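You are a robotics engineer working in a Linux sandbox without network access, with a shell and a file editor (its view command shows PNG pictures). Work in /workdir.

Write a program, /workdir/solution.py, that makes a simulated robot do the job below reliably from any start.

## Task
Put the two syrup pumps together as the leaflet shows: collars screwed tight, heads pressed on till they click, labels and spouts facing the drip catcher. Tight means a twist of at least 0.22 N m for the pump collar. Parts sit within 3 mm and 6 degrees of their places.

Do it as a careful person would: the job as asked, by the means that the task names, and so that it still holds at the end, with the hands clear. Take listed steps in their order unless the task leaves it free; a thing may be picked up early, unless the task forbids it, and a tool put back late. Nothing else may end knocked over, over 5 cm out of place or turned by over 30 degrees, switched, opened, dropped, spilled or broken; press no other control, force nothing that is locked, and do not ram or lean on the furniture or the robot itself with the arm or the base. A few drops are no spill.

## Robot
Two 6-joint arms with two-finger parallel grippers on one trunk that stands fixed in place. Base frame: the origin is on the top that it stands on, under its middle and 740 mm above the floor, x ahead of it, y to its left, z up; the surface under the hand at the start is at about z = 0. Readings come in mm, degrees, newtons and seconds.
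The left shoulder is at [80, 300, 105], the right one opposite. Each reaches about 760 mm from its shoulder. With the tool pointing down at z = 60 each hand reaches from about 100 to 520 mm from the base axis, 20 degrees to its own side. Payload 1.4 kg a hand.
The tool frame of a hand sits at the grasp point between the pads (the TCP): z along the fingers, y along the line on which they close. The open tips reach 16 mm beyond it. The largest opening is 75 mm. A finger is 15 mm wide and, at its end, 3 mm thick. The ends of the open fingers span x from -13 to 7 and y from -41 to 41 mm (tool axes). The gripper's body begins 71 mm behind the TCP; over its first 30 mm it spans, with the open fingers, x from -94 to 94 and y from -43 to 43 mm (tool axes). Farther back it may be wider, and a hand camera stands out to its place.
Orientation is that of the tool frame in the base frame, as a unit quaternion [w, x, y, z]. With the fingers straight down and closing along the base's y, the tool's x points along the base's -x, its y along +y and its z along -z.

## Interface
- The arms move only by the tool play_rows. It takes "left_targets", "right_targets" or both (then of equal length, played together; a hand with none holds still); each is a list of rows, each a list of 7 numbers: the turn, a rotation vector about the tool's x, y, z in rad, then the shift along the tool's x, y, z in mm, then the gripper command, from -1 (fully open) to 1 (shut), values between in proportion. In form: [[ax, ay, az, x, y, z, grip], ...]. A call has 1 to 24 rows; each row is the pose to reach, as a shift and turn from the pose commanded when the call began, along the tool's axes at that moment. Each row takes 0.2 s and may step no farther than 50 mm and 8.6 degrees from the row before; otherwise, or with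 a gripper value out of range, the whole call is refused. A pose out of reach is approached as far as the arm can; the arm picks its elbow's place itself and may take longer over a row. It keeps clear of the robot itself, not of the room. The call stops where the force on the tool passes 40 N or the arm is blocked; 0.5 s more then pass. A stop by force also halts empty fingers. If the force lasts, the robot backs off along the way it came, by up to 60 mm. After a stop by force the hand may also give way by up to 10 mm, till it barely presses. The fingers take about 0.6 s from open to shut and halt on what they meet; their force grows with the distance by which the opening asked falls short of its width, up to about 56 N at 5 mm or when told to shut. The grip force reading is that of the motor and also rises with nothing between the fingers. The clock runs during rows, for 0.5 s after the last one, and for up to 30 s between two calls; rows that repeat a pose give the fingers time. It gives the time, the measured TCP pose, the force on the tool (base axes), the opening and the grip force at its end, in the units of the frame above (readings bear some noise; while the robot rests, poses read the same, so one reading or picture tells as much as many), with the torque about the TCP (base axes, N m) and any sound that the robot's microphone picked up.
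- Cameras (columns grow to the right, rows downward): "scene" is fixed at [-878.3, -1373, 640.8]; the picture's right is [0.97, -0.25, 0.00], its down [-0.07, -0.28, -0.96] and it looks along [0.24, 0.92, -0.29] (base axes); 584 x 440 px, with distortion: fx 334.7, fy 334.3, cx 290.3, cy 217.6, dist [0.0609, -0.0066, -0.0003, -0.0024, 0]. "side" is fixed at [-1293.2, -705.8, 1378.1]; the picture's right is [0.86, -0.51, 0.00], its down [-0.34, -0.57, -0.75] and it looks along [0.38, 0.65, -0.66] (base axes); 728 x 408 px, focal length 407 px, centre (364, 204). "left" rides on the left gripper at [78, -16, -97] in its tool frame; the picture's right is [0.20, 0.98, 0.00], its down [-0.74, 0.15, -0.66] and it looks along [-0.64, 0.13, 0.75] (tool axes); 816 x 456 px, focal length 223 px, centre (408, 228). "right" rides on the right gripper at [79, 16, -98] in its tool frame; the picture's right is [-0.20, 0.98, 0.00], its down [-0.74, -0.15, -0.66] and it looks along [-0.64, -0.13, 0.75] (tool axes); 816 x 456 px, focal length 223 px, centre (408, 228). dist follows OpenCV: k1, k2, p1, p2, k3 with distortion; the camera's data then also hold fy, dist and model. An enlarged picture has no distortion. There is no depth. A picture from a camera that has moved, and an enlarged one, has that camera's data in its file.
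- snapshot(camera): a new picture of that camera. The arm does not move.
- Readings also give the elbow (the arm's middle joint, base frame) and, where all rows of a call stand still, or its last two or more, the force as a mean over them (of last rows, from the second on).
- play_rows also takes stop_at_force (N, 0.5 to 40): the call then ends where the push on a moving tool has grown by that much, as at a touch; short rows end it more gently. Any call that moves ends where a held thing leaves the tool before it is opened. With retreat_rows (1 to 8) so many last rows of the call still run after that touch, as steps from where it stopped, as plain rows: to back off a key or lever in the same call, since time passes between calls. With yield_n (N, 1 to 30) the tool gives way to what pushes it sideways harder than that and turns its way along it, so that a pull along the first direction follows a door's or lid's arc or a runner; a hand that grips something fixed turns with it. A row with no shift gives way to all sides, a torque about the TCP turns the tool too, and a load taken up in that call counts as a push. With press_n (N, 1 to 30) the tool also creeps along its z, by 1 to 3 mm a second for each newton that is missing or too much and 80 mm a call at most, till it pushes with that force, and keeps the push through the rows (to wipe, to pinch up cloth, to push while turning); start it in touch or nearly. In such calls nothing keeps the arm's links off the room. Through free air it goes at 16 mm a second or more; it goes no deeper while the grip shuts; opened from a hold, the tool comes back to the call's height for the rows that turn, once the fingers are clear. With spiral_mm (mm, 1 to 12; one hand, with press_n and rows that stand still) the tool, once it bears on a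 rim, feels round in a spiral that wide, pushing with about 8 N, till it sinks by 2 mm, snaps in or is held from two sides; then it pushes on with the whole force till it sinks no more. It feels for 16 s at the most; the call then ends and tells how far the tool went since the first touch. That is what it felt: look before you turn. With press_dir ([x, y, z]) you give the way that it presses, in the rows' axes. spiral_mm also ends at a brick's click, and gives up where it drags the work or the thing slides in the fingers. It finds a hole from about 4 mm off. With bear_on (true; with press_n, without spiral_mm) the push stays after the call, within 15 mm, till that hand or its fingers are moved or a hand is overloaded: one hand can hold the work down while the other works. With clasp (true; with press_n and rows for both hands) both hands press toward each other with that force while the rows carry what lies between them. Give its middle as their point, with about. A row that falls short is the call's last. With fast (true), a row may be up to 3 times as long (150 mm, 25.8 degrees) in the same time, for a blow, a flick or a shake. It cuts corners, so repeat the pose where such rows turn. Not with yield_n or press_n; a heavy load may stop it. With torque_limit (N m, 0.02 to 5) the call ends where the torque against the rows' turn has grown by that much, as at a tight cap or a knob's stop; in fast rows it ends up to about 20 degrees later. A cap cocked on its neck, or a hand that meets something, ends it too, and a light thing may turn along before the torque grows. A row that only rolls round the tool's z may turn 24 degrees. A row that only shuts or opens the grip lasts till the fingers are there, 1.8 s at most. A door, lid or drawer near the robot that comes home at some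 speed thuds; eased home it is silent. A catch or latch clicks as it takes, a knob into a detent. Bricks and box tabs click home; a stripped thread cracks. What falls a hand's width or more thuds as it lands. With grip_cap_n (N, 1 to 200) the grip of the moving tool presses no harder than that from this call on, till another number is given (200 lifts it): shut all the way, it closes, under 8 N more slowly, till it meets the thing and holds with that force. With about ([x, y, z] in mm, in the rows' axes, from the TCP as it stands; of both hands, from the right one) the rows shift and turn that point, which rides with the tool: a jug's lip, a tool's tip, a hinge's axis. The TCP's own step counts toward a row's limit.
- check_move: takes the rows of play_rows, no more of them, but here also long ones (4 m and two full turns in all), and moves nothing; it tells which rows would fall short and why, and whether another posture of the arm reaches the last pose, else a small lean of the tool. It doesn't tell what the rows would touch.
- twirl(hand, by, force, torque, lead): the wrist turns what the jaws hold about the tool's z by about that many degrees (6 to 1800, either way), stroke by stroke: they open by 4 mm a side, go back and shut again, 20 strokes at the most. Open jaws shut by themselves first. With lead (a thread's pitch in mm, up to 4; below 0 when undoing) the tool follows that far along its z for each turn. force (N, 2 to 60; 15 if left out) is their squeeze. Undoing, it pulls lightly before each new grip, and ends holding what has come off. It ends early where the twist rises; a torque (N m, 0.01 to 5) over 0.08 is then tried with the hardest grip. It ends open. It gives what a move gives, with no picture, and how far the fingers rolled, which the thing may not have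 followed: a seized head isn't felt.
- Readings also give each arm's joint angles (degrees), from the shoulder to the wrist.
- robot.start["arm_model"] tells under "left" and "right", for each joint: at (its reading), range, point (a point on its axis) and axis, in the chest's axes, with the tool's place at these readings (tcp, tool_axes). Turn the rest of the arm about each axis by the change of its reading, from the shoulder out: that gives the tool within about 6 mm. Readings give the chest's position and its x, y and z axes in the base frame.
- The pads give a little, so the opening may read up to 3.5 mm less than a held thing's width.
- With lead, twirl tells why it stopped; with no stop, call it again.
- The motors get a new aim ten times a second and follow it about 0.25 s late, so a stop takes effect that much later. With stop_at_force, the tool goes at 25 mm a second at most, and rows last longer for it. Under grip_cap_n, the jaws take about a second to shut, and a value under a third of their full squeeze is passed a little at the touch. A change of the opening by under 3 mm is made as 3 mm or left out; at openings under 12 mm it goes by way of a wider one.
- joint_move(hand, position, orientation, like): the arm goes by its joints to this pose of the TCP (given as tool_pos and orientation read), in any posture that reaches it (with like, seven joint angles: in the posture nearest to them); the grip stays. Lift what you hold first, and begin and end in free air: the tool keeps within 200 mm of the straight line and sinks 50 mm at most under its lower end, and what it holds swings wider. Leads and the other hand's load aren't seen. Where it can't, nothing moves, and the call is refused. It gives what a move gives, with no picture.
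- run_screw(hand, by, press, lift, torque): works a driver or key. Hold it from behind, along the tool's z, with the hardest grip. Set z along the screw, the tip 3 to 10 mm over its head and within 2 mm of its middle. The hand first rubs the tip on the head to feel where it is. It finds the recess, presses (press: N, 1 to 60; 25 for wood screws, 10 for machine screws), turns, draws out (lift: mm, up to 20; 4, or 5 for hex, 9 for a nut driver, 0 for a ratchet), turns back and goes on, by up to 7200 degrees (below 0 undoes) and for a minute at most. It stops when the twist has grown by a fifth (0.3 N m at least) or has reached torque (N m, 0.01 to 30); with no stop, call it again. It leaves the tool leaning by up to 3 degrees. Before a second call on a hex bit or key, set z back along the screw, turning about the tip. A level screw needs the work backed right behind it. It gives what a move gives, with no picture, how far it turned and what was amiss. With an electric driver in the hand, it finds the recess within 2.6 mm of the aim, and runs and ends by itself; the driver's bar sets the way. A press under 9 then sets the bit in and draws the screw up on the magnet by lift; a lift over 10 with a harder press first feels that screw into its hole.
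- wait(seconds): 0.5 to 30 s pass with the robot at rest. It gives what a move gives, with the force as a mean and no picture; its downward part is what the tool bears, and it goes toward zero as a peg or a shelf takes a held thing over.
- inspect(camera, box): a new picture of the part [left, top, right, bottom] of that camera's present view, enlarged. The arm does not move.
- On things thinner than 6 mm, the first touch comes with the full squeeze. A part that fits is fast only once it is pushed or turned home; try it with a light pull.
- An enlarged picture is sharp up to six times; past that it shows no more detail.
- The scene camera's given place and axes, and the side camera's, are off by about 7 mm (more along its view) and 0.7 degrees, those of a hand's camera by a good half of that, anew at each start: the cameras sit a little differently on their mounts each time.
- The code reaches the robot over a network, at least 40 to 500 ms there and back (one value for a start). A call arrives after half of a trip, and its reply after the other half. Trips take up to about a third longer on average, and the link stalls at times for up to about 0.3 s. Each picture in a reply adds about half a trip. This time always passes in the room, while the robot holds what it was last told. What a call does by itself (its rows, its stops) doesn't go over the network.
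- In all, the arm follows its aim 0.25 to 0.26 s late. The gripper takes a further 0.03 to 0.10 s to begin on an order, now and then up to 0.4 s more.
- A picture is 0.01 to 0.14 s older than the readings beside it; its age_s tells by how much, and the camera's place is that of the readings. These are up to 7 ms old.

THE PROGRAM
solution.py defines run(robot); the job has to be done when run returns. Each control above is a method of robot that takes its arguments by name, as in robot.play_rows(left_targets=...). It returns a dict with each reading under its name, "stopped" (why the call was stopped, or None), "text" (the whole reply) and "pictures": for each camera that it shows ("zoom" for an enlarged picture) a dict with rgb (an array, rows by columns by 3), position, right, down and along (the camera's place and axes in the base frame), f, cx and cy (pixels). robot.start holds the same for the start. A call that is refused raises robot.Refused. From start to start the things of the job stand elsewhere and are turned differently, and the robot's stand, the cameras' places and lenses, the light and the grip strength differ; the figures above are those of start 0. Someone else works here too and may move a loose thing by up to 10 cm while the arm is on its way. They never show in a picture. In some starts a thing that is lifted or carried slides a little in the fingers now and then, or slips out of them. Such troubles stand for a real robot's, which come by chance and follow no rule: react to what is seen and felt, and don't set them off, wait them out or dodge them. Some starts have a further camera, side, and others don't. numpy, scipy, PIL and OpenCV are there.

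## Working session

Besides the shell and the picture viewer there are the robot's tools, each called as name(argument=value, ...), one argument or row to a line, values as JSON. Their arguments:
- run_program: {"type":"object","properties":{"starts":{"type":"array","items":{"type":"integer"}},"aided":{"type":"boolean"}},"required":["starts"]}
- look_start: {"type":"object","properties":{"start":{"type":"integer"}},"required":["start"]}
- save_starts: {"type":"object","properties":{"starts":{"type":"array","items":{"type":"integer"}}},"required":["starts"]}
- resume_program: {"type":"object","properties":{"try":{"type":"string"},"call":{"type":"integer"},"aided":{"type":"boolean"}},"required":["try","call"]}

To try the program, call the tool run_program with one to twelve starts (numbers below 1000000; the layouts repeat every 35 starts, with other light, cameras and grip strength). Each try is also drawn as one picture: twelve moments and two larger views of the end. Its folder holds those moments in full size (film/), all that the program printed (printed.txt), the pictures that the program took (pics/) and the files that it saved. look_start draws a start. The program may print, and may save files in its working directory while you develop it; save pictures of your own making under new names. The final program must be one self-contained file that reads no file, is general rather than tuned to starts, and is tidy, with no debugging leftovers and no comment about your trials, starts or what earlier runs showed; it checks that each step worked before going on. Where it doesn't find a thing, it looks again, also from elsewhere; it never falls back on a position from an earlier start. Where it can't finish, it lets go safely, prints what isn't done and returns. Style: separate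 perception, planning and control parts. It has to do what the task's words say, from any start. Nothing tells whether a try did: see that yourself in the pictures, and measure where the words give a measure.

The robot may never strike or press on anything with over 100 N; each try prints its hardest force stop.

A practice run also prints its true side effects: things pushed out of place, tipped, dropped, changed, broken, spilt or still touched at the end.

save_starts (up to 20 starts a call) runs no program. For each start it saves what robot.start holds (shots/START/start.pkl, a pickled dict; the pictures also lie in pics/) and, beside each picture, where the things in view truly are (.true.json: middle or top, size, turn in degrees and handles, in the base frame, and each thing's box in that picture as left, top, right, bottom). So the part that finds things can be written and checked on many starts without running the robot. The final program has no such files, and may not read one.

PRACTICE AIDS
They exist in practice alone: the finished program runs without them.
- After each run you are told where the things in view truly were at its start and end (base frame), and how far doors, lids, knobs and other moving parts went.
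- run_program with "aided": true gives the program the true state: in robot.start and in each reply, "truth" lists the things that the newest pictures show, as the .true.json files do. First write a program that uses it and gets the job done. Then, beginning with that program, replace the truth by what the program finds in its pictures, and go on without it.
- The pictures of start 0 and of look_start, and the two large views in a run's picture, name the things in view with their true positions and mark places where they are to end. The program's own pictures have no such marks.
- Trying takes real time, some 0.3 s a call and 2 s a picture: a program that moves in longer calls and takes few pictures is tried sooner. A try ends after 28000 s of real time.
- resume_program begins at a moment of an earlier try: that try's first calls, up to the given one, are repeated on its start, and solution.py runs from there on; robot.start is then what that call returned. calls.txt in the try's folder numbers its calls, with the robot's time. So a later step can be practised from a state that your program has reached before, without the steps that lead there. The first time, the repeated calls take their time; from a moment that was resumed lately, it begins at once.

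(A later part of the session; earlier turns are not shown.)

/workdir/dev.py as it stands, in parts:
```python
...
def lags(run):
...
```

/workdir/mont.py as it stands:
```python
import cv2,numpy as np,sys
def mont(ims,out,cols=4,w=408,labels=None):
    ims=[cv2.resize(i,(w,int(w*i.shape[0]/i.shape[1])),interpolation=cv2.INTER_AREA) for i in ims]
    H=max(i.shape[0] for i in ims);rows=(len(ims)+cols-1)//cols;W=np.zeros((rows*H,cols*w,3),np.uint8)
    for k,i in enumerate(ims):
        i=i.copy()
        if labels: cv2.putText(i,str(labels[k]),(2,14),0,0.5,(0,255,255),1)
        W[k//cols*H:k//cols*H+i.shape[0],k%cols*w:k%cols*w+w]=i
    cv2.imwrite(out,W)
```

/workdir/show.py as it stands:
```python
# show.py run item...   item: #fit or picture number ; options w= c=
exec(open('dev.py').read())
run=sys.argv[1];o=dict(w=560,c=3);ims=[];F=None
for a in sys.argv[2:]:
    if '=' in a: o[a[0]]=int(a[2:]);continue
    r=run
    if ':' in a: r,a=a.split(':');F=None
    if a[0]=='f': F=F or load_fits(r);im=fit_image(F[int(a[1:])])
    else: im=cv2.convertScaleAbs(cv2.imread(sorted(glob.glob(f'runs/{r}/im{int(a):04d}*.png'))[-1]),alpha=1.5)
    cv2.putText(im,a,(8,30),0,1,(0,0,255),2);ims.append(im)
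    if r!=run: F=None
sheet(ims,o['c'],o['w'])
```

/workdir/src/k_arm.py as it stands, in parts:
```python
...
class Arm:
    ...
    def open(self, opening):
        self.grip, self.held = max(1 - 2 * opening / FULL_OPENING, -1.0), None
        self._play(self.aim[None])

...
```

```bash
cd /workdir && cat src/k_arm.py && sed -n 163,174p runs/039_start157/calls.txt | cut -c1-250; cat dev.py; cat devlog.py
```

```text
# ======================================================================================
# Control: moving an arm and taking pictures
# ======================================================================================


class Setback(Exception):
    """A step didn't go as planned; the text says how."""


class Unreachable(Setback):
    """A motion wasn't begun, for want of a way to its end."""


class HeldUp(Setback):
    """A motion was ended on its way."""


class Mislaid(Setback):
    """A thing isn't where it was taken to be."""

    def __init__(self, thing, text):
        super().__init__(text)
        self.thing = thing


class Arm:
    """One arm: its latest readings, what it holds, and motions given as true poses of the tool.

    aim is the pose last commanded. The joints are soft, so fine motions command them a little
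    beyond their goal (lead), and how far they stay behind their aim tells how hard they press.
    load is the pose of the held thing in the tool frame, twist the torque on the tool about the vertical.
    """

    def __init__(self, robot, model):
        self.robot, self.model, self.hand = robot, model, model.hand
        self.grip, self.play, self.joints, self.lead = -1.0, 0.0, None, np.zeros(6)
        self.held, self.load, self.hold, self.clicked = None, None, None, False
        self._read(robot.start)
        self.aim = self.reading

    def _read(self, reply, passed=()):
        w, x, y, z = reply[f"{self.hand}_orientation"]
        self.reading = pose(Rotation.from_quat([x, y, z, w]).as_matrix(), reply[f"{self.hand}_tool_pos"])
        before, self.joints = self.joints, joint_angles(self.hand, self.reading)
        if not np.isfinite(self.joints).all():
            self.joints = np.delete(reply[f"{self.hand}_joint angles"], 2)
        if before is not None:
            for swing in np.diff([before[0], *passed, self.joints[0]]):
                self.play = float(np.clip(self.play - swing / 0.12, -1, 1))
        self.opening, self.twist = reply[f"{self.hand}_opening"], reply[f"{self.hand}_wrist_torque"][2]
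        self.clicked |= any(sound in str(reply.get("heard")) for sound in ("click", "snap"))
        if self.held:
            self.held.pose = self.tool @ self.load

    @property
    def tool(self):
        return self.model.tool(self.joints, self.play)

    @property
    def eye(self):
        return apply(self.tool, self.model.mount()[:3, 3])

    def is_at(self, joints):
        return np.abs(self.joints - joints).max() < 5

    def bodies(self):
        return arm_bodies(self.hand, self.joints, self.tool, self.opening)

    def force(self):
        """The force at the pads that best explains how far the joints stay behind their aim."""
        lag = np.nan_to_num(joint_angles(self.hand, self.aim) - self.joints)
        give = levers(self.hand, self.joints, PAD)[:, :3] / JOINT_STIFFNESS[:, None]
        return np.linalg.lstsq(give / JOINT_STICKING[:, None], lag / JOINT_STICKING, rcond=None)[0]

    def _call(self, control, **arguments):
        try:
            return control(**arguments)
        except self.robot.Refused as refusal:
            raise Setback(f"the robot refused a call: {refusal}") from refusal

    def _play(self, readings, **options):
        """Plays one call through tool poses as the motors read them."""
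        steps = inverse(self.aim) @ readings
        rows = np.column_stack([np.radians(rotation_vector(steps[:, :3, :3])), steps[:, :3, 3],
                                np.full(len(steps), self.grip)])
        reply = self._call(self.robot.play_rows, **{f"{self.hand}_targets": rows.tolist()}, **options)
        swings = joint_angles(self.hand, readings)[:, 0]
        self._read(reply, [] if reply["stopped"] else swings[np.abs(swings - swings[-1]) > 0.5])
        short = "out of reach" in reply["text"] and norm(difference(readings[-1], self.reading) * (3, 3, 3, 1, 1, 1)) > 6
        self.aim = self.reading if reply["stopped"] or short else readings[-1]
        if self.held and (self.opening < self.hold.width - 6 or "left the tool" in (reply["stopped"] or "")):
            thing, self.held = self.held, None
            raise Mislaid(thing, f"the {thing.kind} slipped out of the fingers")
        if reply["stopped"] or short:
            raise HeldUp(f"the {self.hand} arm was held up: {reply['stopped'] or 'a pose was out of reach'}")

    def _trace(self, path, step, rest=1):
        """Commands the postures of a path, in rows of at most step mm, and rests for some rows."""
        poses = np.concatenate([self.aim[None], tool_pose(self.hand, np.asarray(path))])
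        gaps = difference(poses[1:], poses[:-1])
        effort = np.maximum(norm(gaps[:, :3]) / min(step / 2, 7.8), norm(gaps[:, 3:]) / step) + 1e-6
        effort = np.concatenate([[0], np.cumsum(effort)])
        marks = np.linspace(0, effort[-1], int(effort[-1]) + 2)[1:]
        index = np.clip(np.searchsorted(effort, marks) - 1, 0, len(gaps) - 1)
        rows = [blend(poses[k], poses[k + 1], (mark - effort[k]) / (effort[k + 1] - effort[k]))
                for k, mark in zip(index, marks)]
        for part in np.array_split(np.array(rows + rows[-1:] * rest), (len(rows) + rest - 1) // 24 + 1):
            self._play(part)

    def follow(self, path):
        """Travels through free air along a path of postures, and backs off along it if it is held up."""
        self.lead = np.zeros(6)
        try:
            self._trace(path[1:], 22.0 if self.held else 36.0, rest=2)
        except HeldUp:
            reached = np.argmin(norm((path - self.joints) * JOINT_WEIGHTS))
            self._trace(path[reached::-1][:12], 15.0)
            raise

    def _postures(self, tools):
        path = self.model.motor_angles(tools, self.play)
        if joint_margin(path).min() < -0.5:
            raise Unreachable(f"the {self.hand} arm can't reach the pose")
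        return path

    def through(self, tools, step=12.0, force=(0.0, 0.0, 0.0), point=PAD):
        """Moves through poses, and leans on the joints so that they exert a force at a point of the tool."""
        leaning = levers(self.hand, self.joints, point)[:, :3] @ force / JOINT_STIFFNESS
        self._trace(self._postures(tools) + self.lead + leaning, step, rest=2)

    def line(self, tool, step=12.0):
        self.through(blend(self.tool, tool, np.linspace(0, 1, 7)[1:]), step)

    def steer(self, tool, gain=0.7):
        """Adds to the lead what the tool falls short of a pose."""
        self.lead = np.clip(self.lead + gain * (self._postures(tool) - self._postures(self.tool)), -2.5, 2.5)

    def level_with(self, tool):
        """A pose moved to the tool's present height."""
        return moved(tool, (0, 0, self.tool[2, 3] - tool[2, 3]))

    def miss(self, tool, point=PAD):
        """How far a point of the tool, and what is near it, is from where a pose would put it."""
        error = difference(tool @ shift(*point), self.tool @ shift(*point))
        return np.hypot(norm(error[3:]), np.radians(norm(error[:3])) * 30)

    def settle(self, tool, tolerance=1.0, point=PAD):
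        """Brings the tool, in free air, as near to a pose as the joints' friction allows."""
        if self.miss(tool) > 3:
            self.line(tool)
        for _ in range(5):
            if self.miss(tool, point) < tolerance:
                break
            self.steer(tool)
            self.through(tool[None])

    def lower(self, tool, push=3.0, steered=np.inf, step=3.0, point=PAD):
        """Lowers the tool to a pose below it, or till a push doesn't get it further; returns the height still to go.

        It is steered sideways as long as it is higher than steered above that pose.
        """
        asked = left = self.tool[2, 3] - tool[2, 3]
        pushing = 0.0
        while left > 0.4 and pushing <= push:
            if left > steered and not pushing:
                self.steer(self.level_with(tool))
            asked = left - 2.5 if pushing else max(asked - min(step, max(left, 1.5)), left - step - 2.5)
            self.through(moved(tool, (0, 0, asked))[None], 8.0, (0, 0, -pushing), point)
            before, left = left, self.tool[2, 3] - tool[2, 3]
            note('  lower left %.1f asked %.1f push %.1f side %s strain %s' % (left, asked, pushing, (self.tool - tool)[:2, 3], self.force()))
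            pushing = pushing + 1.5 if before - left < 0.9 and left - asked > 1.5 else max(pushing - 1.5, 0.0)
        return left

    def wiggle(self, radius=4.0):
        """Circles and rocks the tool a little, while it goes on pressing."""
        angles = np.linspace(0, 4 * np.pi, 17)[1:]
        sizes = radius * np.sin(angles / 4)[:, None] ** 0.5
        offsets = np.zeros((len(angles), 6))
        offsets[:, 2:5] = np.column_stack([0.4 * np.sin(1.5 * angles), np.cos(angles), np.sin(angles)])
        aims = np.array([displaced(self.aim, self.aim[:3, 3], offset) for offset in offsets * np.nan_to_num(sizes)])
        self._play(np.concatenate([aims, [self.aim] * 2]))

    def relax(self):
        """Takes back whatever the arm presses with."""
        self.lead = np.zeros(6)
        self._trace(self.joints[None], 8.0)

    def open(self, opening):
        self.grip, self.held = max(1 - 2 * opening / FULL_OPENING, -1.0), None
        self._play(self.aim[None])

    def shut(self, force):
        self.grip = 1.0
        self._play(self.aim[None], grip_cap_n=force)

    def view(self, box=None):
        """A picture of the hand camera: the whole of it, or a box enlarged."""
        if box is None:
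            picture = self._call(self.robot.snapshot, camera=self.hand)["pictures"][self.hand]
        else:
            picture = self._call(self.robot.inspect, camera=self.hand, box=box.tolist())["pictures"]["zoom"]
        axes = np.column_stack([picture["right"], picture["down"], picture["along"]])
        camera = pose(Rotation.from_matrix(axes).as_matrix(), picture["position"])
        joints = joint_angles(self.hand, camera @ inverse(CAMERA_MOUNT[self.hand]))
        return View(self.hand, np.ascontiguousarray(picture["rgb"], np.uint8), picture["f"],
                    np.array([picture["cx"], picture["cy"]]) - 0.5, joints, self.play, self.opening,
                    self.model.camera(joints, self.play), self.model.mount())
163 292.8 s play_rows
164 294.0 s play_rows
165 295.2 s play_rows
166 296.4 s play_rows
167 297.6 s play_rows
168 298.8 s play_rows
169 300.0 s play_rows
170 301.0 s play_rows
171 303.0 s play_rows
172 304.2 s play_rows
173 308.9 s play_rows
174 309.0 s inspect
import glob,pickle,sys,os,time,json
for _f in sorted(glob.glob('/workdir/src/[a-z]_*.py')): exec(compile(open(_f).read(),_f,'exec'))
np.set_printoptions(precision=2,suppress=True,linewidth=170)
from mont import mont
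def unquat(q): return Rotation.from_quat([q[1],q[2],q[3],q[0]]).as_matrix()
def old_views(run):
    L=pickle.load(open(f'runs/{run}/log.pkl','rb'));V=[];play={h:0 for h in HANDS};last={h:0.4 for h in HANDS}
    for e in L:
        if e['kind']=='play':
            h=e['hand'];q=e['r'][h+'_joint angles'][0];play[h]=np.clip(play[h]-(q-last[h])/0.1,-1,1);last[h]=q;continue
        h=e['hand'];p=list(e['r']['pics'].values())[0]
        T=pose(Rotation.from_matrix(np.c_[p['right'],p['down'],p['along']]).as_matrix(),p['position'])
        v=View(h,cv2.imread(f"runs/{run}/im{e['n']:04d}.png")[...,::-1].copy(),p['f'],np.array([p['cx'],p['cy']])-0.5,joint_angles(h,T@inverse(CAMERA_MOUNT[h])),play[h],75.,T)
        v.n=e['n'];v.kind=e['kind'];V.append(v)
    return V
def cal_views(run):
    D,M=pickle.load(open(f'pics/cal_{run}.pkl','rb'));V=[]
    for d in D:
        v=View(d['hand'],d['rgb'],d['focal'],d['centre'],d['joints'],d['play'],75.,d['camera']);v.mount=ArmModel(v.hand,M[v.hand]).mount();v.n=d['n'];v.kind=d['kind'];v.good=d['good'];V.append(v)
    return V
def truth0(run):
    L=pickle.load(open(f'runs/{run}/log.pkl','rb'));out={}
    for e in L:
        for t in e['r'].get('truth',[]): out[(t['name'],tuple(t['centre']))]=t
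    return list(out.values())
def rectify(v,O,ex,ey,xr,yr,s=8,grid=10,gain=1.6):
    X,Y=np.meshgrid(np.arange(xr[0],xr[1],1/s),np.arange(yr[1],yr[0],-1/s));P=np.array(O)+X[...,None]*ex+Y[...,None]*ey
    uv,_=v.project(P);im=cv2.convertScaleAbs(cv2.remap(v.rgb,uv.astype('f4'),None,cv2.INTER_CUBIC)[...,::-1].copy(),alpha=gain)
    for x in range(int(np.ceil(xr[0]/grid))*grid,int(xr[1]),grid):
        for y in range(int(np.ceil(yr[0]/grid))*grid,int(yr[1])+1,grid): cv2.circle(im,(int((x-xr[0])*s),int((yr[1]-y)*s)),1,(0,255,0) if x and y else (0,0,255),-1)
    return im
def best_views(V,X,n=6,rad=0,key=None):
    c=[]
    for v in V:
        uv,d=v.project(np.array(X,float));r=rad*v.focal/max(d,1)
        if v.kind=='zoom' and v.good and v.inside(uv,d,r+2): c.append((key(v) if key else -v.focal/d,v))
    return [v for _,v in sorted(c,key=lambda a:a[0])[:n]]
def draw(im,v,body,col=(0,255,0),others=(),sp=1,rad=0):
    eye=v.camera[:3,3];P,_=body.shape.edges(apply(inverse(body.pose),eye),sp);P=apply(body.pose,P)
    h=body.hides(P,eye,-0.35)
    for o in others: h|=o.hides(P,eye,0)
    uv,d=v.project(P[~h])
    for u in uv[v.inside(uv,d)]:
        if rad: cv2.circle(im,(int(round(u[0])),int(round(u[1]))),rad,col,-1)
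        else: im[int(round(u[1])),int(round(u[0]))]=col
    return im
def bgr(v,gain=1.4): return cv2.convertScaleAbs(v.rgb[...,::-1].copy(),alpha=gain)
KIND={'syrup stand':'stand','drip catcher':'catcher','brown sugar jar':'brown jar','honey jar':'honey jar','pump barrel':'barrel','pump spring':'spring','pump plunger':'plunger','pump collar':'collar','pump head':'head','parts drainer':'drainer'}
def truth_body(t):
    k=KIND.get(t['name'])
    if k is None: return None,None
    S=SHAPES[k];R=turn(2,t['yaw'])@turn(0,t['tilt'])
    return k,Body(S,pose(R,np.array(t['centre'])-R@S.middle))
def crop(im,v,b,pad=1.15,size=300):
    uv,d=v.project(apply(b.pose,b.shape.surface));lo,hi=uv.min(0),uv.max(0);c=(lo+hi)/2;r=max((hi-lo).max()/2*pad,12)
    s=size/2/r;Mx=np.array([[s,0,size/2-c[0]*s],[0,s,size/2-c[1]*s]]);return Mx
def overlay(v,b,others=(),size=300,gain=1.5,pad=1.15):
    Mx=crop(None,v,b,pad,size);im=cv2.warpAffine(bgr(v,gain),Mx,(size,size),flags=cv2.INTER_CUBIC)
    P,px,_,_=visible_edges(v,b,others,250)
    for u in px@Mx[:,:2].T+Mx[:,2]:
        if 0<=u[0]<size-1 and 0<=u[1]<size-1: im[int(round(u[1])),int(round(u[0]))]=(0,255,0)
    return im
def survey_views(run):
    V=[]
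    for n,h,f,c,q,play,qo in pickle.load(open(f'runs/{run}/survey.pkl','rb')):
        m=ArmModel(h);v=View(h,cv2.imread(f'runs/{run}/im{n:04d}{h}.png')[...,::-1].copy(),f,c,q,play,75.,m.camera(q,play),m.mount());v.qo=qo;V.append(v)
    return V
def calibrated(run,redo=False):
    V=survey_views(run);p=f'pics/cal_{run}.pkl'
    if redo or not os.path.exists(p):
        c=Calibration();t=time.time()
        for v in V: c.add(v)
        r=c.solve();print(run,'miss %.2f'%r,len(c.pairs),sum(len(x[2]) for x in c.pairs),'%.1fs'%(time.time()-t));pickle.dump(([v.camera for v in V],{h:c.models[h].values for h in HANDS}),open(p,'wb'))
    C,M=pickle.load(open(p,'rb'));M={h:ArmModel(h,M[h]) for h in HANDS}
    for v,c in zip(V,C):
        v.camera=c;v.mount=M[v.hand].mount();o=OTHER[v.hand]
        v.robot=ROBOT_BASE+link_bodies(v.hand,v.joints)+arm_bodies(o,v.qo,M[o].tool(v.qo),75)
    return V,M
def truths(run):
    out=[]
    for _,_,_,r in pickle.load(open(f'runs/{run}/log.pkl','rb')):
        for t in r.get('truth',[]):
            if not any(t['name']==o['name'] and norm(np.subtract(t['centre'],o['centre']))<5 for o in out): out.append(t)
    return out
RUNS=[f'008_start{s}' for s in (0,1,4,5,8,9,13,17)]
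def aligned_truth(run):
    p=f'pics/al_{run}.pkl'
    if not os.path.exists(p):
        V,M=calibrated(run);B=[truth_body(t) for t in truths(run)];B=[(k,b) for k,b in B if k];a=[];c=[]
        for k,b in B:
            if k in('collar','head','catcher'):
                f=fit_pose(b,freedom([.3,.3,2],[8,8,2]),V);a.append(b.middle);c.append(apply(f.pose,b.shape.middle))
        a,c=np.array(a),np.array(c);a0,c0=a.mean(0),c.mean(0);u,w=(a-a0)[:,:2],(c-c0)[:,:2]
        R=turn(2,np.degrees(np.arctan2((u[:,0]*w[:,1]-u[:,1]*w[:,0]).sum(),(u*w).sum())));G=pose(R,c0-R@a0);print(run,'rigid residual',np.abs(apply(G,a)-c).max(0))
        pickle.dump((G,[(k,G@b.pose) for k,b in B]),open(p,'wb'))
    G,L=pickle.load(open(p,'rb'));return G,[(k,Body(SHAPES[k],T)) for k,T in L]
def load_scene(run):
    T,H=pickle.load(open(f'pics/scene_{run}.pkl','rb'));S=Scene();S.things=[Thing(SHAPES[k],p,k) for k,p in T];S.clutter=Body(Relief(H,2*CELL),shift(*WORK_AREA[0]));return S
_ls=load_scene
def load_scene(run):
    S=_ls(run);p=np.array([t.middle[:2] for t in S.things if t.kind in HOLDS]);S.extent=np.array([[120,p[:,1].min()],[520,p[:,1].max()]]);return S
def load_fits(run):
    F=pickle.load(open(f'runs/{run}/fits.pkl','rb'))
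    for f in F:
        f['V']=[]
        for d in f['views']:
            g=glob.glob(f"runs/{run}/im{d['n']:04d}*.png");g=[x for x in g if 'zoom' in x or d['hand'] in x][0]
            f['V'].append(lambda d=d,g=g:View(d['hand'],cv2.imread(g)[...,::-1].copy(),d['focal'],d['centre'],d['joints'],d['play'],d['opening'],d['camera'],d['mount']))
    return F
def fit_image(f,k=0,pose_=None,gain=1.5):
    v=f['V'][k]();b=Body(SHAPES[f['kind']],f['pose'] if pose_ is None else pose_);im=bgr(v,gain)
    P,px,_,_=visible_edges(v,b,[Body(SHAPES[k],p) for k,p in f['others'] if norm(p[:3,3]-b.pose[:3,3])<300],400)
    for u in px: cv2.circle(im,(int(round(u[0]*8)),int(round(u[1]*8))),9,(0,255,0),-1,cv2.LINE_AA,3)
    return im
def sheet(ims,cols=2,w=680,out='pics/a.png'):
    ims=[cv2.resize(i,(w,int(w*456/816)),interpolation=cv2.INTER_AREA) for i in ims];ims+=[ims[0]*0]*(-len(ims)%cols)
    cv2.imwrite(out,np.vstack([np.hstack(ims[i:i+cols]) for i in range(0,len(ims),cols)]))
def view_of(run,d):
    g=[x for x in glob.glob(f"runs/{run}/im{d['n']:04d}*.png") if 'zoom' in x or d['hand'] in x][0]
    v=View(d['hand'],cv2.imread(g)[...,::-1].copy(),d['focal'],d['centre'],d['joints'],d['play'],d['opening'],d['camera'],d['mount']);v.n=d['n'];return v
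def orbit(kind):
    out=[]
    for run in('013_start0','013_start9','013_start13'):
        st=pickle.load(open(f'runs/{run}/state_survey.pkl','rb'));O,_=pickle.load(open(f'runs/{run}/orbit.pkl','rb'))
        for i,(k,T,_) in enumerate(st['things']):
            if kind in k:
                vs=[view_of(run,z) for j,w,z in O if j==i];others=[Body(SHAPES[k2],T2) for j,(k2,T2,_) in enumerate(st['things']) if j!=i and 5<norm(T2[:3,3]-T[:3,3])<330]
                if len(vs)>2: out.append(dict(run=run,kind=k,pose=T,views=vs,others=others))
    return out
def upright_crop(v,b,size=(400,560),pad=1.08,gain=1.6):
    "re-rendered as by a level camera aimed at the body"
    z=unit(b.middle-v.eye);x=unit(np.cross(z,UP));R=np.c_[x,np.cross(z,x),z];P=(apply(b.pose,b.shape.surface)-v.eye)@R;u=P[:,:2]/P[:,2:]
    f=min(np.array(size)/2/np.abs(u).max(0))/pad;K=np.array([[f,0,size[0]/2],[0,f,size[1]/2],[0,0,1]]);K0=np.array([[v.focal,0,v.centre[0]],[0,v.focal,v.centre[1]],[0,0,1]])
    H=K@R.T@v.camera[:3,:3]@np.linalg.inv(K0);return cv2.warpPerspective(bgr(v,gain),H,size,flags=cv2.INTER_CUBIC),H
def grid(ims,cols,out='pics/a.png'):
    ims=list(ims)+[ims[0]*0]*(-len(ims)%cols);cv2.imwrite(out,np.vstack([np.hstack(ims[i:i+cols]) for i in range(0,len(ims),cols)]))
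def load_state(path):
    st=pickle.load(open(path,'rb'));S=Scene();S.things=[Thing(SHAPES[k],p,k,f) for k,p,f in st['things']];S.clutter=Body(Relief(np.float64(st['heights']),2*CELL),shift(*WORK_AREA[0]));S.extent=st['extent']
    return S,{h:ArmModel(h,v) for h,v in st['models'].items()},st
def lags(run):
    "per play call: n, hand, joints read, joints commanded, previous commanded, reply, kw"
    L=pickle.load(open(f'runs/{run}/log.pkl','rb'));rd=lambda r,h:pose(unquat(r[h+'_orientation']),r[h+'_tool_pos']);cmd={h:rd(L[0][3],h) for h in HANDS};out=[]
    for n,name,kw,r in L[1:]:
        for h in HANDS:
            if h+'_targets' in kw and name=='play_rows':
                row=np.array(kw[h+'_targets'][-1]);c0=cmd[h];cmd[h]=cmd[h]@small_motion(np.r_[np.degrees(row[:3]),row[3:6]]);T=rd(r,h)
                out.append((n,h,joint_angles(h,T),joint_angles(h,cmd[h]),joint_angles(h,c0),r,kw))
                if r['stopped']: cmd[h]=T
    return out
def wide_views(run,k=0):
    L=pickle.load(open(f'runs/{run}/log.pkl','rb'));S,M,st=load_state(f'runs/{run}/state_{k}.pkl');V=[]
    for n,name,kw,d in L:
        if name=='snapshot':
            h=kw['camera'];p=d['pictures'][h];T=pose(Rotation.from_matrix(np.c_[p['right'],p['down'],p['along']]).as_matrix(),p['position']);q=joint_angles(h,T@inverse(CAMERA_MOUNT[h]))
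            v=View(h,cv2.imread(f'runs/{run}/im{n:04d}{h}.png')[...,::-1].copy(),p['f'],np.array([p['cx'],p['cy']])-.5,q,0,75,M[h].camera(q,0),M[h].mount());v.n=n;V.append(v)
    return V

# ---------------------------------------------------------------- dev only
import pickle as _pk, time as _tm, traceback as _tb, base64 as _b64
np.set_printoptions(precision=1,suppress=True,linewidth=170)
_T=[0];_R=[None];_N=[]
class Logged:
    def __init__(s,robot,n=0):
        s._r=robot;s.start=robot.start;s.Refused=robot.Refused;s.log=[];s.n=n;s._rec('start',{},robot.start);_R[0]=s
    def _rec(s,name,kw,r):
        d={k:v for k,v in r.items() if k!='pictures'};d['pictures']={}
        for c,p in r.get('pictures',{}).items():
            d['pictures'][c]={k:v for k,v in p.items() if k!='rgb'}
            cv2.imwrite(f'im{s.n:04d}{c}.png',p['rgb'][...,::-1])
        s.log.append((s.n,name,kw,d));s.n+=1;s.last=r;_T[0]=r.get('time',_T[0])
        for l in r.get('text','').split('\n'):
            if any(w in l.lower() for w in('sound','click','thud','crack','heard','microphone')): note('SOUND '+l[:150])
    def __getattr__(s,name):
        def call(**kw):
            r=getattr(s._r,name)(**kw);s._rec(name,kw,r);return r
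        return call
    def save(s): _pk.dump(s.log,open('log.pkl','wb'));_pk.dump(_N,open('fits.pkl','wb'))
def _vd(v):
    n=[e[0] for e in _R[0].log if e[3]['pictures']][-1] if not hasattr(v,'n') else v.n
    return dict(n=n,hand=v.hand,focal=v.focal,centre=v.centre,joints=v.joints,play=v.play,opening=v.opening,camera=v.camera,mount=v.mount)
_view=Arm.view
def _numbered(self,box=None):
    v=_view(self,box);v.n=_R[0].n-1;return v
Arm.view=_numbered
def note(text,thing=None,fit=None,views=(),others=(),axes=None):
    R=_R[0]
    if R is None: return
    if fit is not None:
        d=difference(pose(fit.pose[:3,:3],apply(fit.pose,thing.shape.middle)),pose(thing.pose[:3,:3],thing.middle))
        if axes is not None: d=np.r_[d[:3]@axes[:3,:3],d[3:]@axes[:3,:3]]
        _N.append(dict(text=text,kind=thing.kind,before=thing.pose.copy(),pose=fit.pose,support=fit.support,views=[_vd(v) for v in views],others=[(o.kind,o.pose.copy()) for o in others if hasattr(o,'kind')]))
        text='#%d %s %s s%.2f n%d d%s at %s'%(len(_N)-1,text,thing.kind,fit.support,fit.seen,d,fit.pose[:3,3])
    open('notes.txt','a').write('%d t%.0f %s\n'%(R.n-1,_T[0],text))
def checkpoint(job,name):
    rig=job.rig;S=rig.scene;T=S.things+S.lost
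    st=dict(n=_R[0].n-1,models={h:m.values for h,m in rig.models.items()},things=[(t.kind,t.pose,t.fitted) for t in T],labels=[t.label_known for t in T],lost=len(S.lost),heights=np.int8(S.clutter.shape.heights),extent=S.extent,
        pumps=[({r:T.index(t) for r,t in p.parts.items()},p.heights,p.clicked) for p in job.pumps],
        arms={h:dict(joints=a.joints,opening=a.opening,hold=a.hold and a.hold.__dict__,grip=a.grip,play=a.play,aim=a.aim,lead=a.lead,load=a.load,held=T.index(a.held) if a.held else None) for h,a in rig.arms.items()},name=name)
    _pk.dump(st,open(f'state_{name}.pkl','wb'));note('CHECKPOINT %s'%name);_R[0].save()
def restore(job,st):
    rig=job.rig;S=rig.scene
    for h,v in st['models'].items(): rig.models[h].values=v
    T=[Thing(SHAPES[k],p,k,f,l) for (k,p,f),l in zip(st['things'],st['labels'])];S.things,S.lost=T[:len(T)-st['lost']],T[len(T)-st['lost']:];S.clutter=Body(Relief(np.float64(st['heights']),2*CELL),shift(*WORK_AREA[0]));S.extent=st['extent']
    for p,(parts,heights,clicked) in zip(job.pumps,st['pumps']): p.parts,p.heights,p.clicked={r:T[i] for r,i in parts.items()},heights,clicked
    for h,d in st['arms'].items():
        a=rig.arms[h];a.grip,a.play,a.aim,a.lead,a.load=d['grip'],d['play'],d['aim'],d['lead'],d['load'];a.hold=d['hold'] and Hold(**d['hold']);a.held=None if d['held'] is None else T[d['held']]
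HOOKS={}
def run(robot):
    st=_pk.loads(_b64.b64decode(STATE)) if 'STATE' in globals() else None
    R=Logged(robot,st['n'] if st else 0);job=Job(R);steps=job.steps();first=0
    if st: restore(job,st);first=st['name']+1
    def wrapped(k,name,f):
        def g():
            note('STEP %d %s'%(k,name));f();checkpoint(job,k)
            if k in HOOKS: HOOKS[k](job)
        return name,g
    job.steps=lambda:[wrapped(k,*s) for k,s in enumerate(steps)][first:globals().get('LAST',99)+1]
    try:
        if 'first' in HOOKS: HOOKS['first'](job)
        job.run()
    except Exception as e:
        note(_tb.format_exc());print('CRASH',repr(e)[:200])
    finally:
        note('cpu %.0f'%_tm.process_time());R.save()
```

```bash
cd /workdir && export OMP_NUM_THREADS=1 && cat > t1.py <<'E'
exec(open('dev.py').read())
for n,h,q,c,c0,r,kw in lags('039_start157'):
    if 160<=n<=176: print(n,h,np.round(q,1),np.round(c-q,1),r[h+'_tool_pos'],r[h+'_wrist_force'],r[h+'_opening'],len(kw[h+'_targets']),r['stopped'],r.get('heard'))
E
python3 t1.py; cat runs/039_start157/printed.txt | tail -30 | cut -c1-300; ls runs/039_start157/film; python3 show.py 039_start157 f23 f24 f26 f28 w=700 c=2
```

```text
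160 left [16.7 30.3 79.3 61.9 92.8 19.1] [-0.2  0.4  0.1 -0.2  0.1 -0.2] [440.2, 179.6, 63.0] [0.8, -0.2, 0.9] 0.0 3 None None
161 left [16.7 30.4 79.9 61.4 92.8 19. ] [-0.2  0.4  0.3 -0.5 -0.1 -0.2] [439.2, 179.9, 59.3] [0.7, -0.1, 0.7] 0.0 3 None None
162 left [16.8 30.4 81.3 60.1 92.8 19. ] [-0.2  0.5 -0.3 -0.2 -0.3 -0.3] [438.2, 179.7, 53.8] [1.2, -0.6, 1.0] 0.0 3 None None
163 left [16.7 30.6 81.1 59.6 92.3 18.7] [-0.   0.5  0.3 -0.5  0.  -0. ] [440.3, 178.4, 53.1] [-0.6, 0.4, 0.7] 0.0 3 None None
164 left [16.6 30.9 81.4 59.6 92.4 18.6] [-0.1  0.5 -0.   0.   0.   0. ] [439.2, 179.3, 50.0] [0.6, -0.7, 0.8] 0.0 3 None None
165 left [16.6 31.6 82.  59.5 92.3 18.6] [-0.1  0.5 -0.2  0.   0.1  0. ] [436.1, 180.5, 42.9] [-1.8, 0.7, 0.6] 0.0 3 None None
166 left [16.4 31.5 82.5 59.  92.5 18.5] [-0.3  0.3 -0.3  0.3 -0.1 -0.3] [436.5, 182.3, 41.2] [2.3, -1.2, 1.3] 0.0 3 None None
167 left [15.8 30.9 82.  58.3 92.7 18.1] [-0.1  0.8  0.4  0.8 -0.3 -0.2] [443.2, 185.5, 47.3] [0.9, -0.9, 1.2] 0.0 3 None None
168 left [15.4 30.8 83.4 58.7 92.2 17.5] [-0.   0.7 -0.6  0.4  0.  -0. ] [435.5, 189.8, 42.4] [-5.9, 1.2, -1.4] 0.0 3 None None
169 left [14.9 30.8 83.3 58.8 92.3 17.1] [ 0.   0.5 -0.3  0.1 -0.1  0. ] [436.5, 193.2, 42.5] [-2.6, 0.4, -0.1] 0.0 3 None None
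170 left [15.  30.8 83.3 58.8 92.4 17.1] [-0.1  0.  -0.  -0.  -0.1 -0.1] [436.3, 193.1, 42.4] [1.3, -0.9, 0.0] 0.0 2 None None
171 left [16.4 28.7 75.2 69.6 92.4 18.5] [ 0.1 -0.3 -0.7  0.5  0.2  0.1] [427.1, 184.8, 91.8] [0.0, -0.4, 0.1] 0.0 7 None None
172 left [16.3 28.5 75.1 69.7 92.4 18.6] [ 0.1 -0.1 -0.6  0.4  0.2  0. ] [427.5, 185.0, 93.6] [1.7, 0.5, 0.0] 74.9 1 None None
173 left [  30.9   34.    65.8   75.9  100.8 -102.4] [ 0.1  0.8 -0.8  0.4  0.5 -0.3] [480.2, 134.2, 113.1] [-2.0, 0.8, -1.2] 74.9 20 None None
175 left [  23.1   26.7   75.2   72.7  100.4 -110.6] [-0.4  0.1 -0.4 -0.  -0.4 -0. ] [481.3, 197.4, 121.4] [2.2, -1.2, 1.6] 74.9 8 None None
Setback: the catcher isn't where it was.
Setback: the stand isn't where it was.
Setback: the fingers don't get down beside the catcher.
Setback: the fingers don't get down beside the catcher.
Setback: the catcher isn't where it was.
Setback: the fingers don't get down beside the catcher.
Setback: the fingers don't get down beside the catcher.
Setback: there is no way to bring the catcher to its place.
Setback: the catcher isn't where it was.
Not done: put the drip catcher in its tray.
00_0s.png
01_27s.png
02_68s.png
03_118s.png
04_153s.png
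05_213s.png
06_267s.png
07_373s.png
08_467s.png
09_578s.png
10_811s.png
11_886s.png
```

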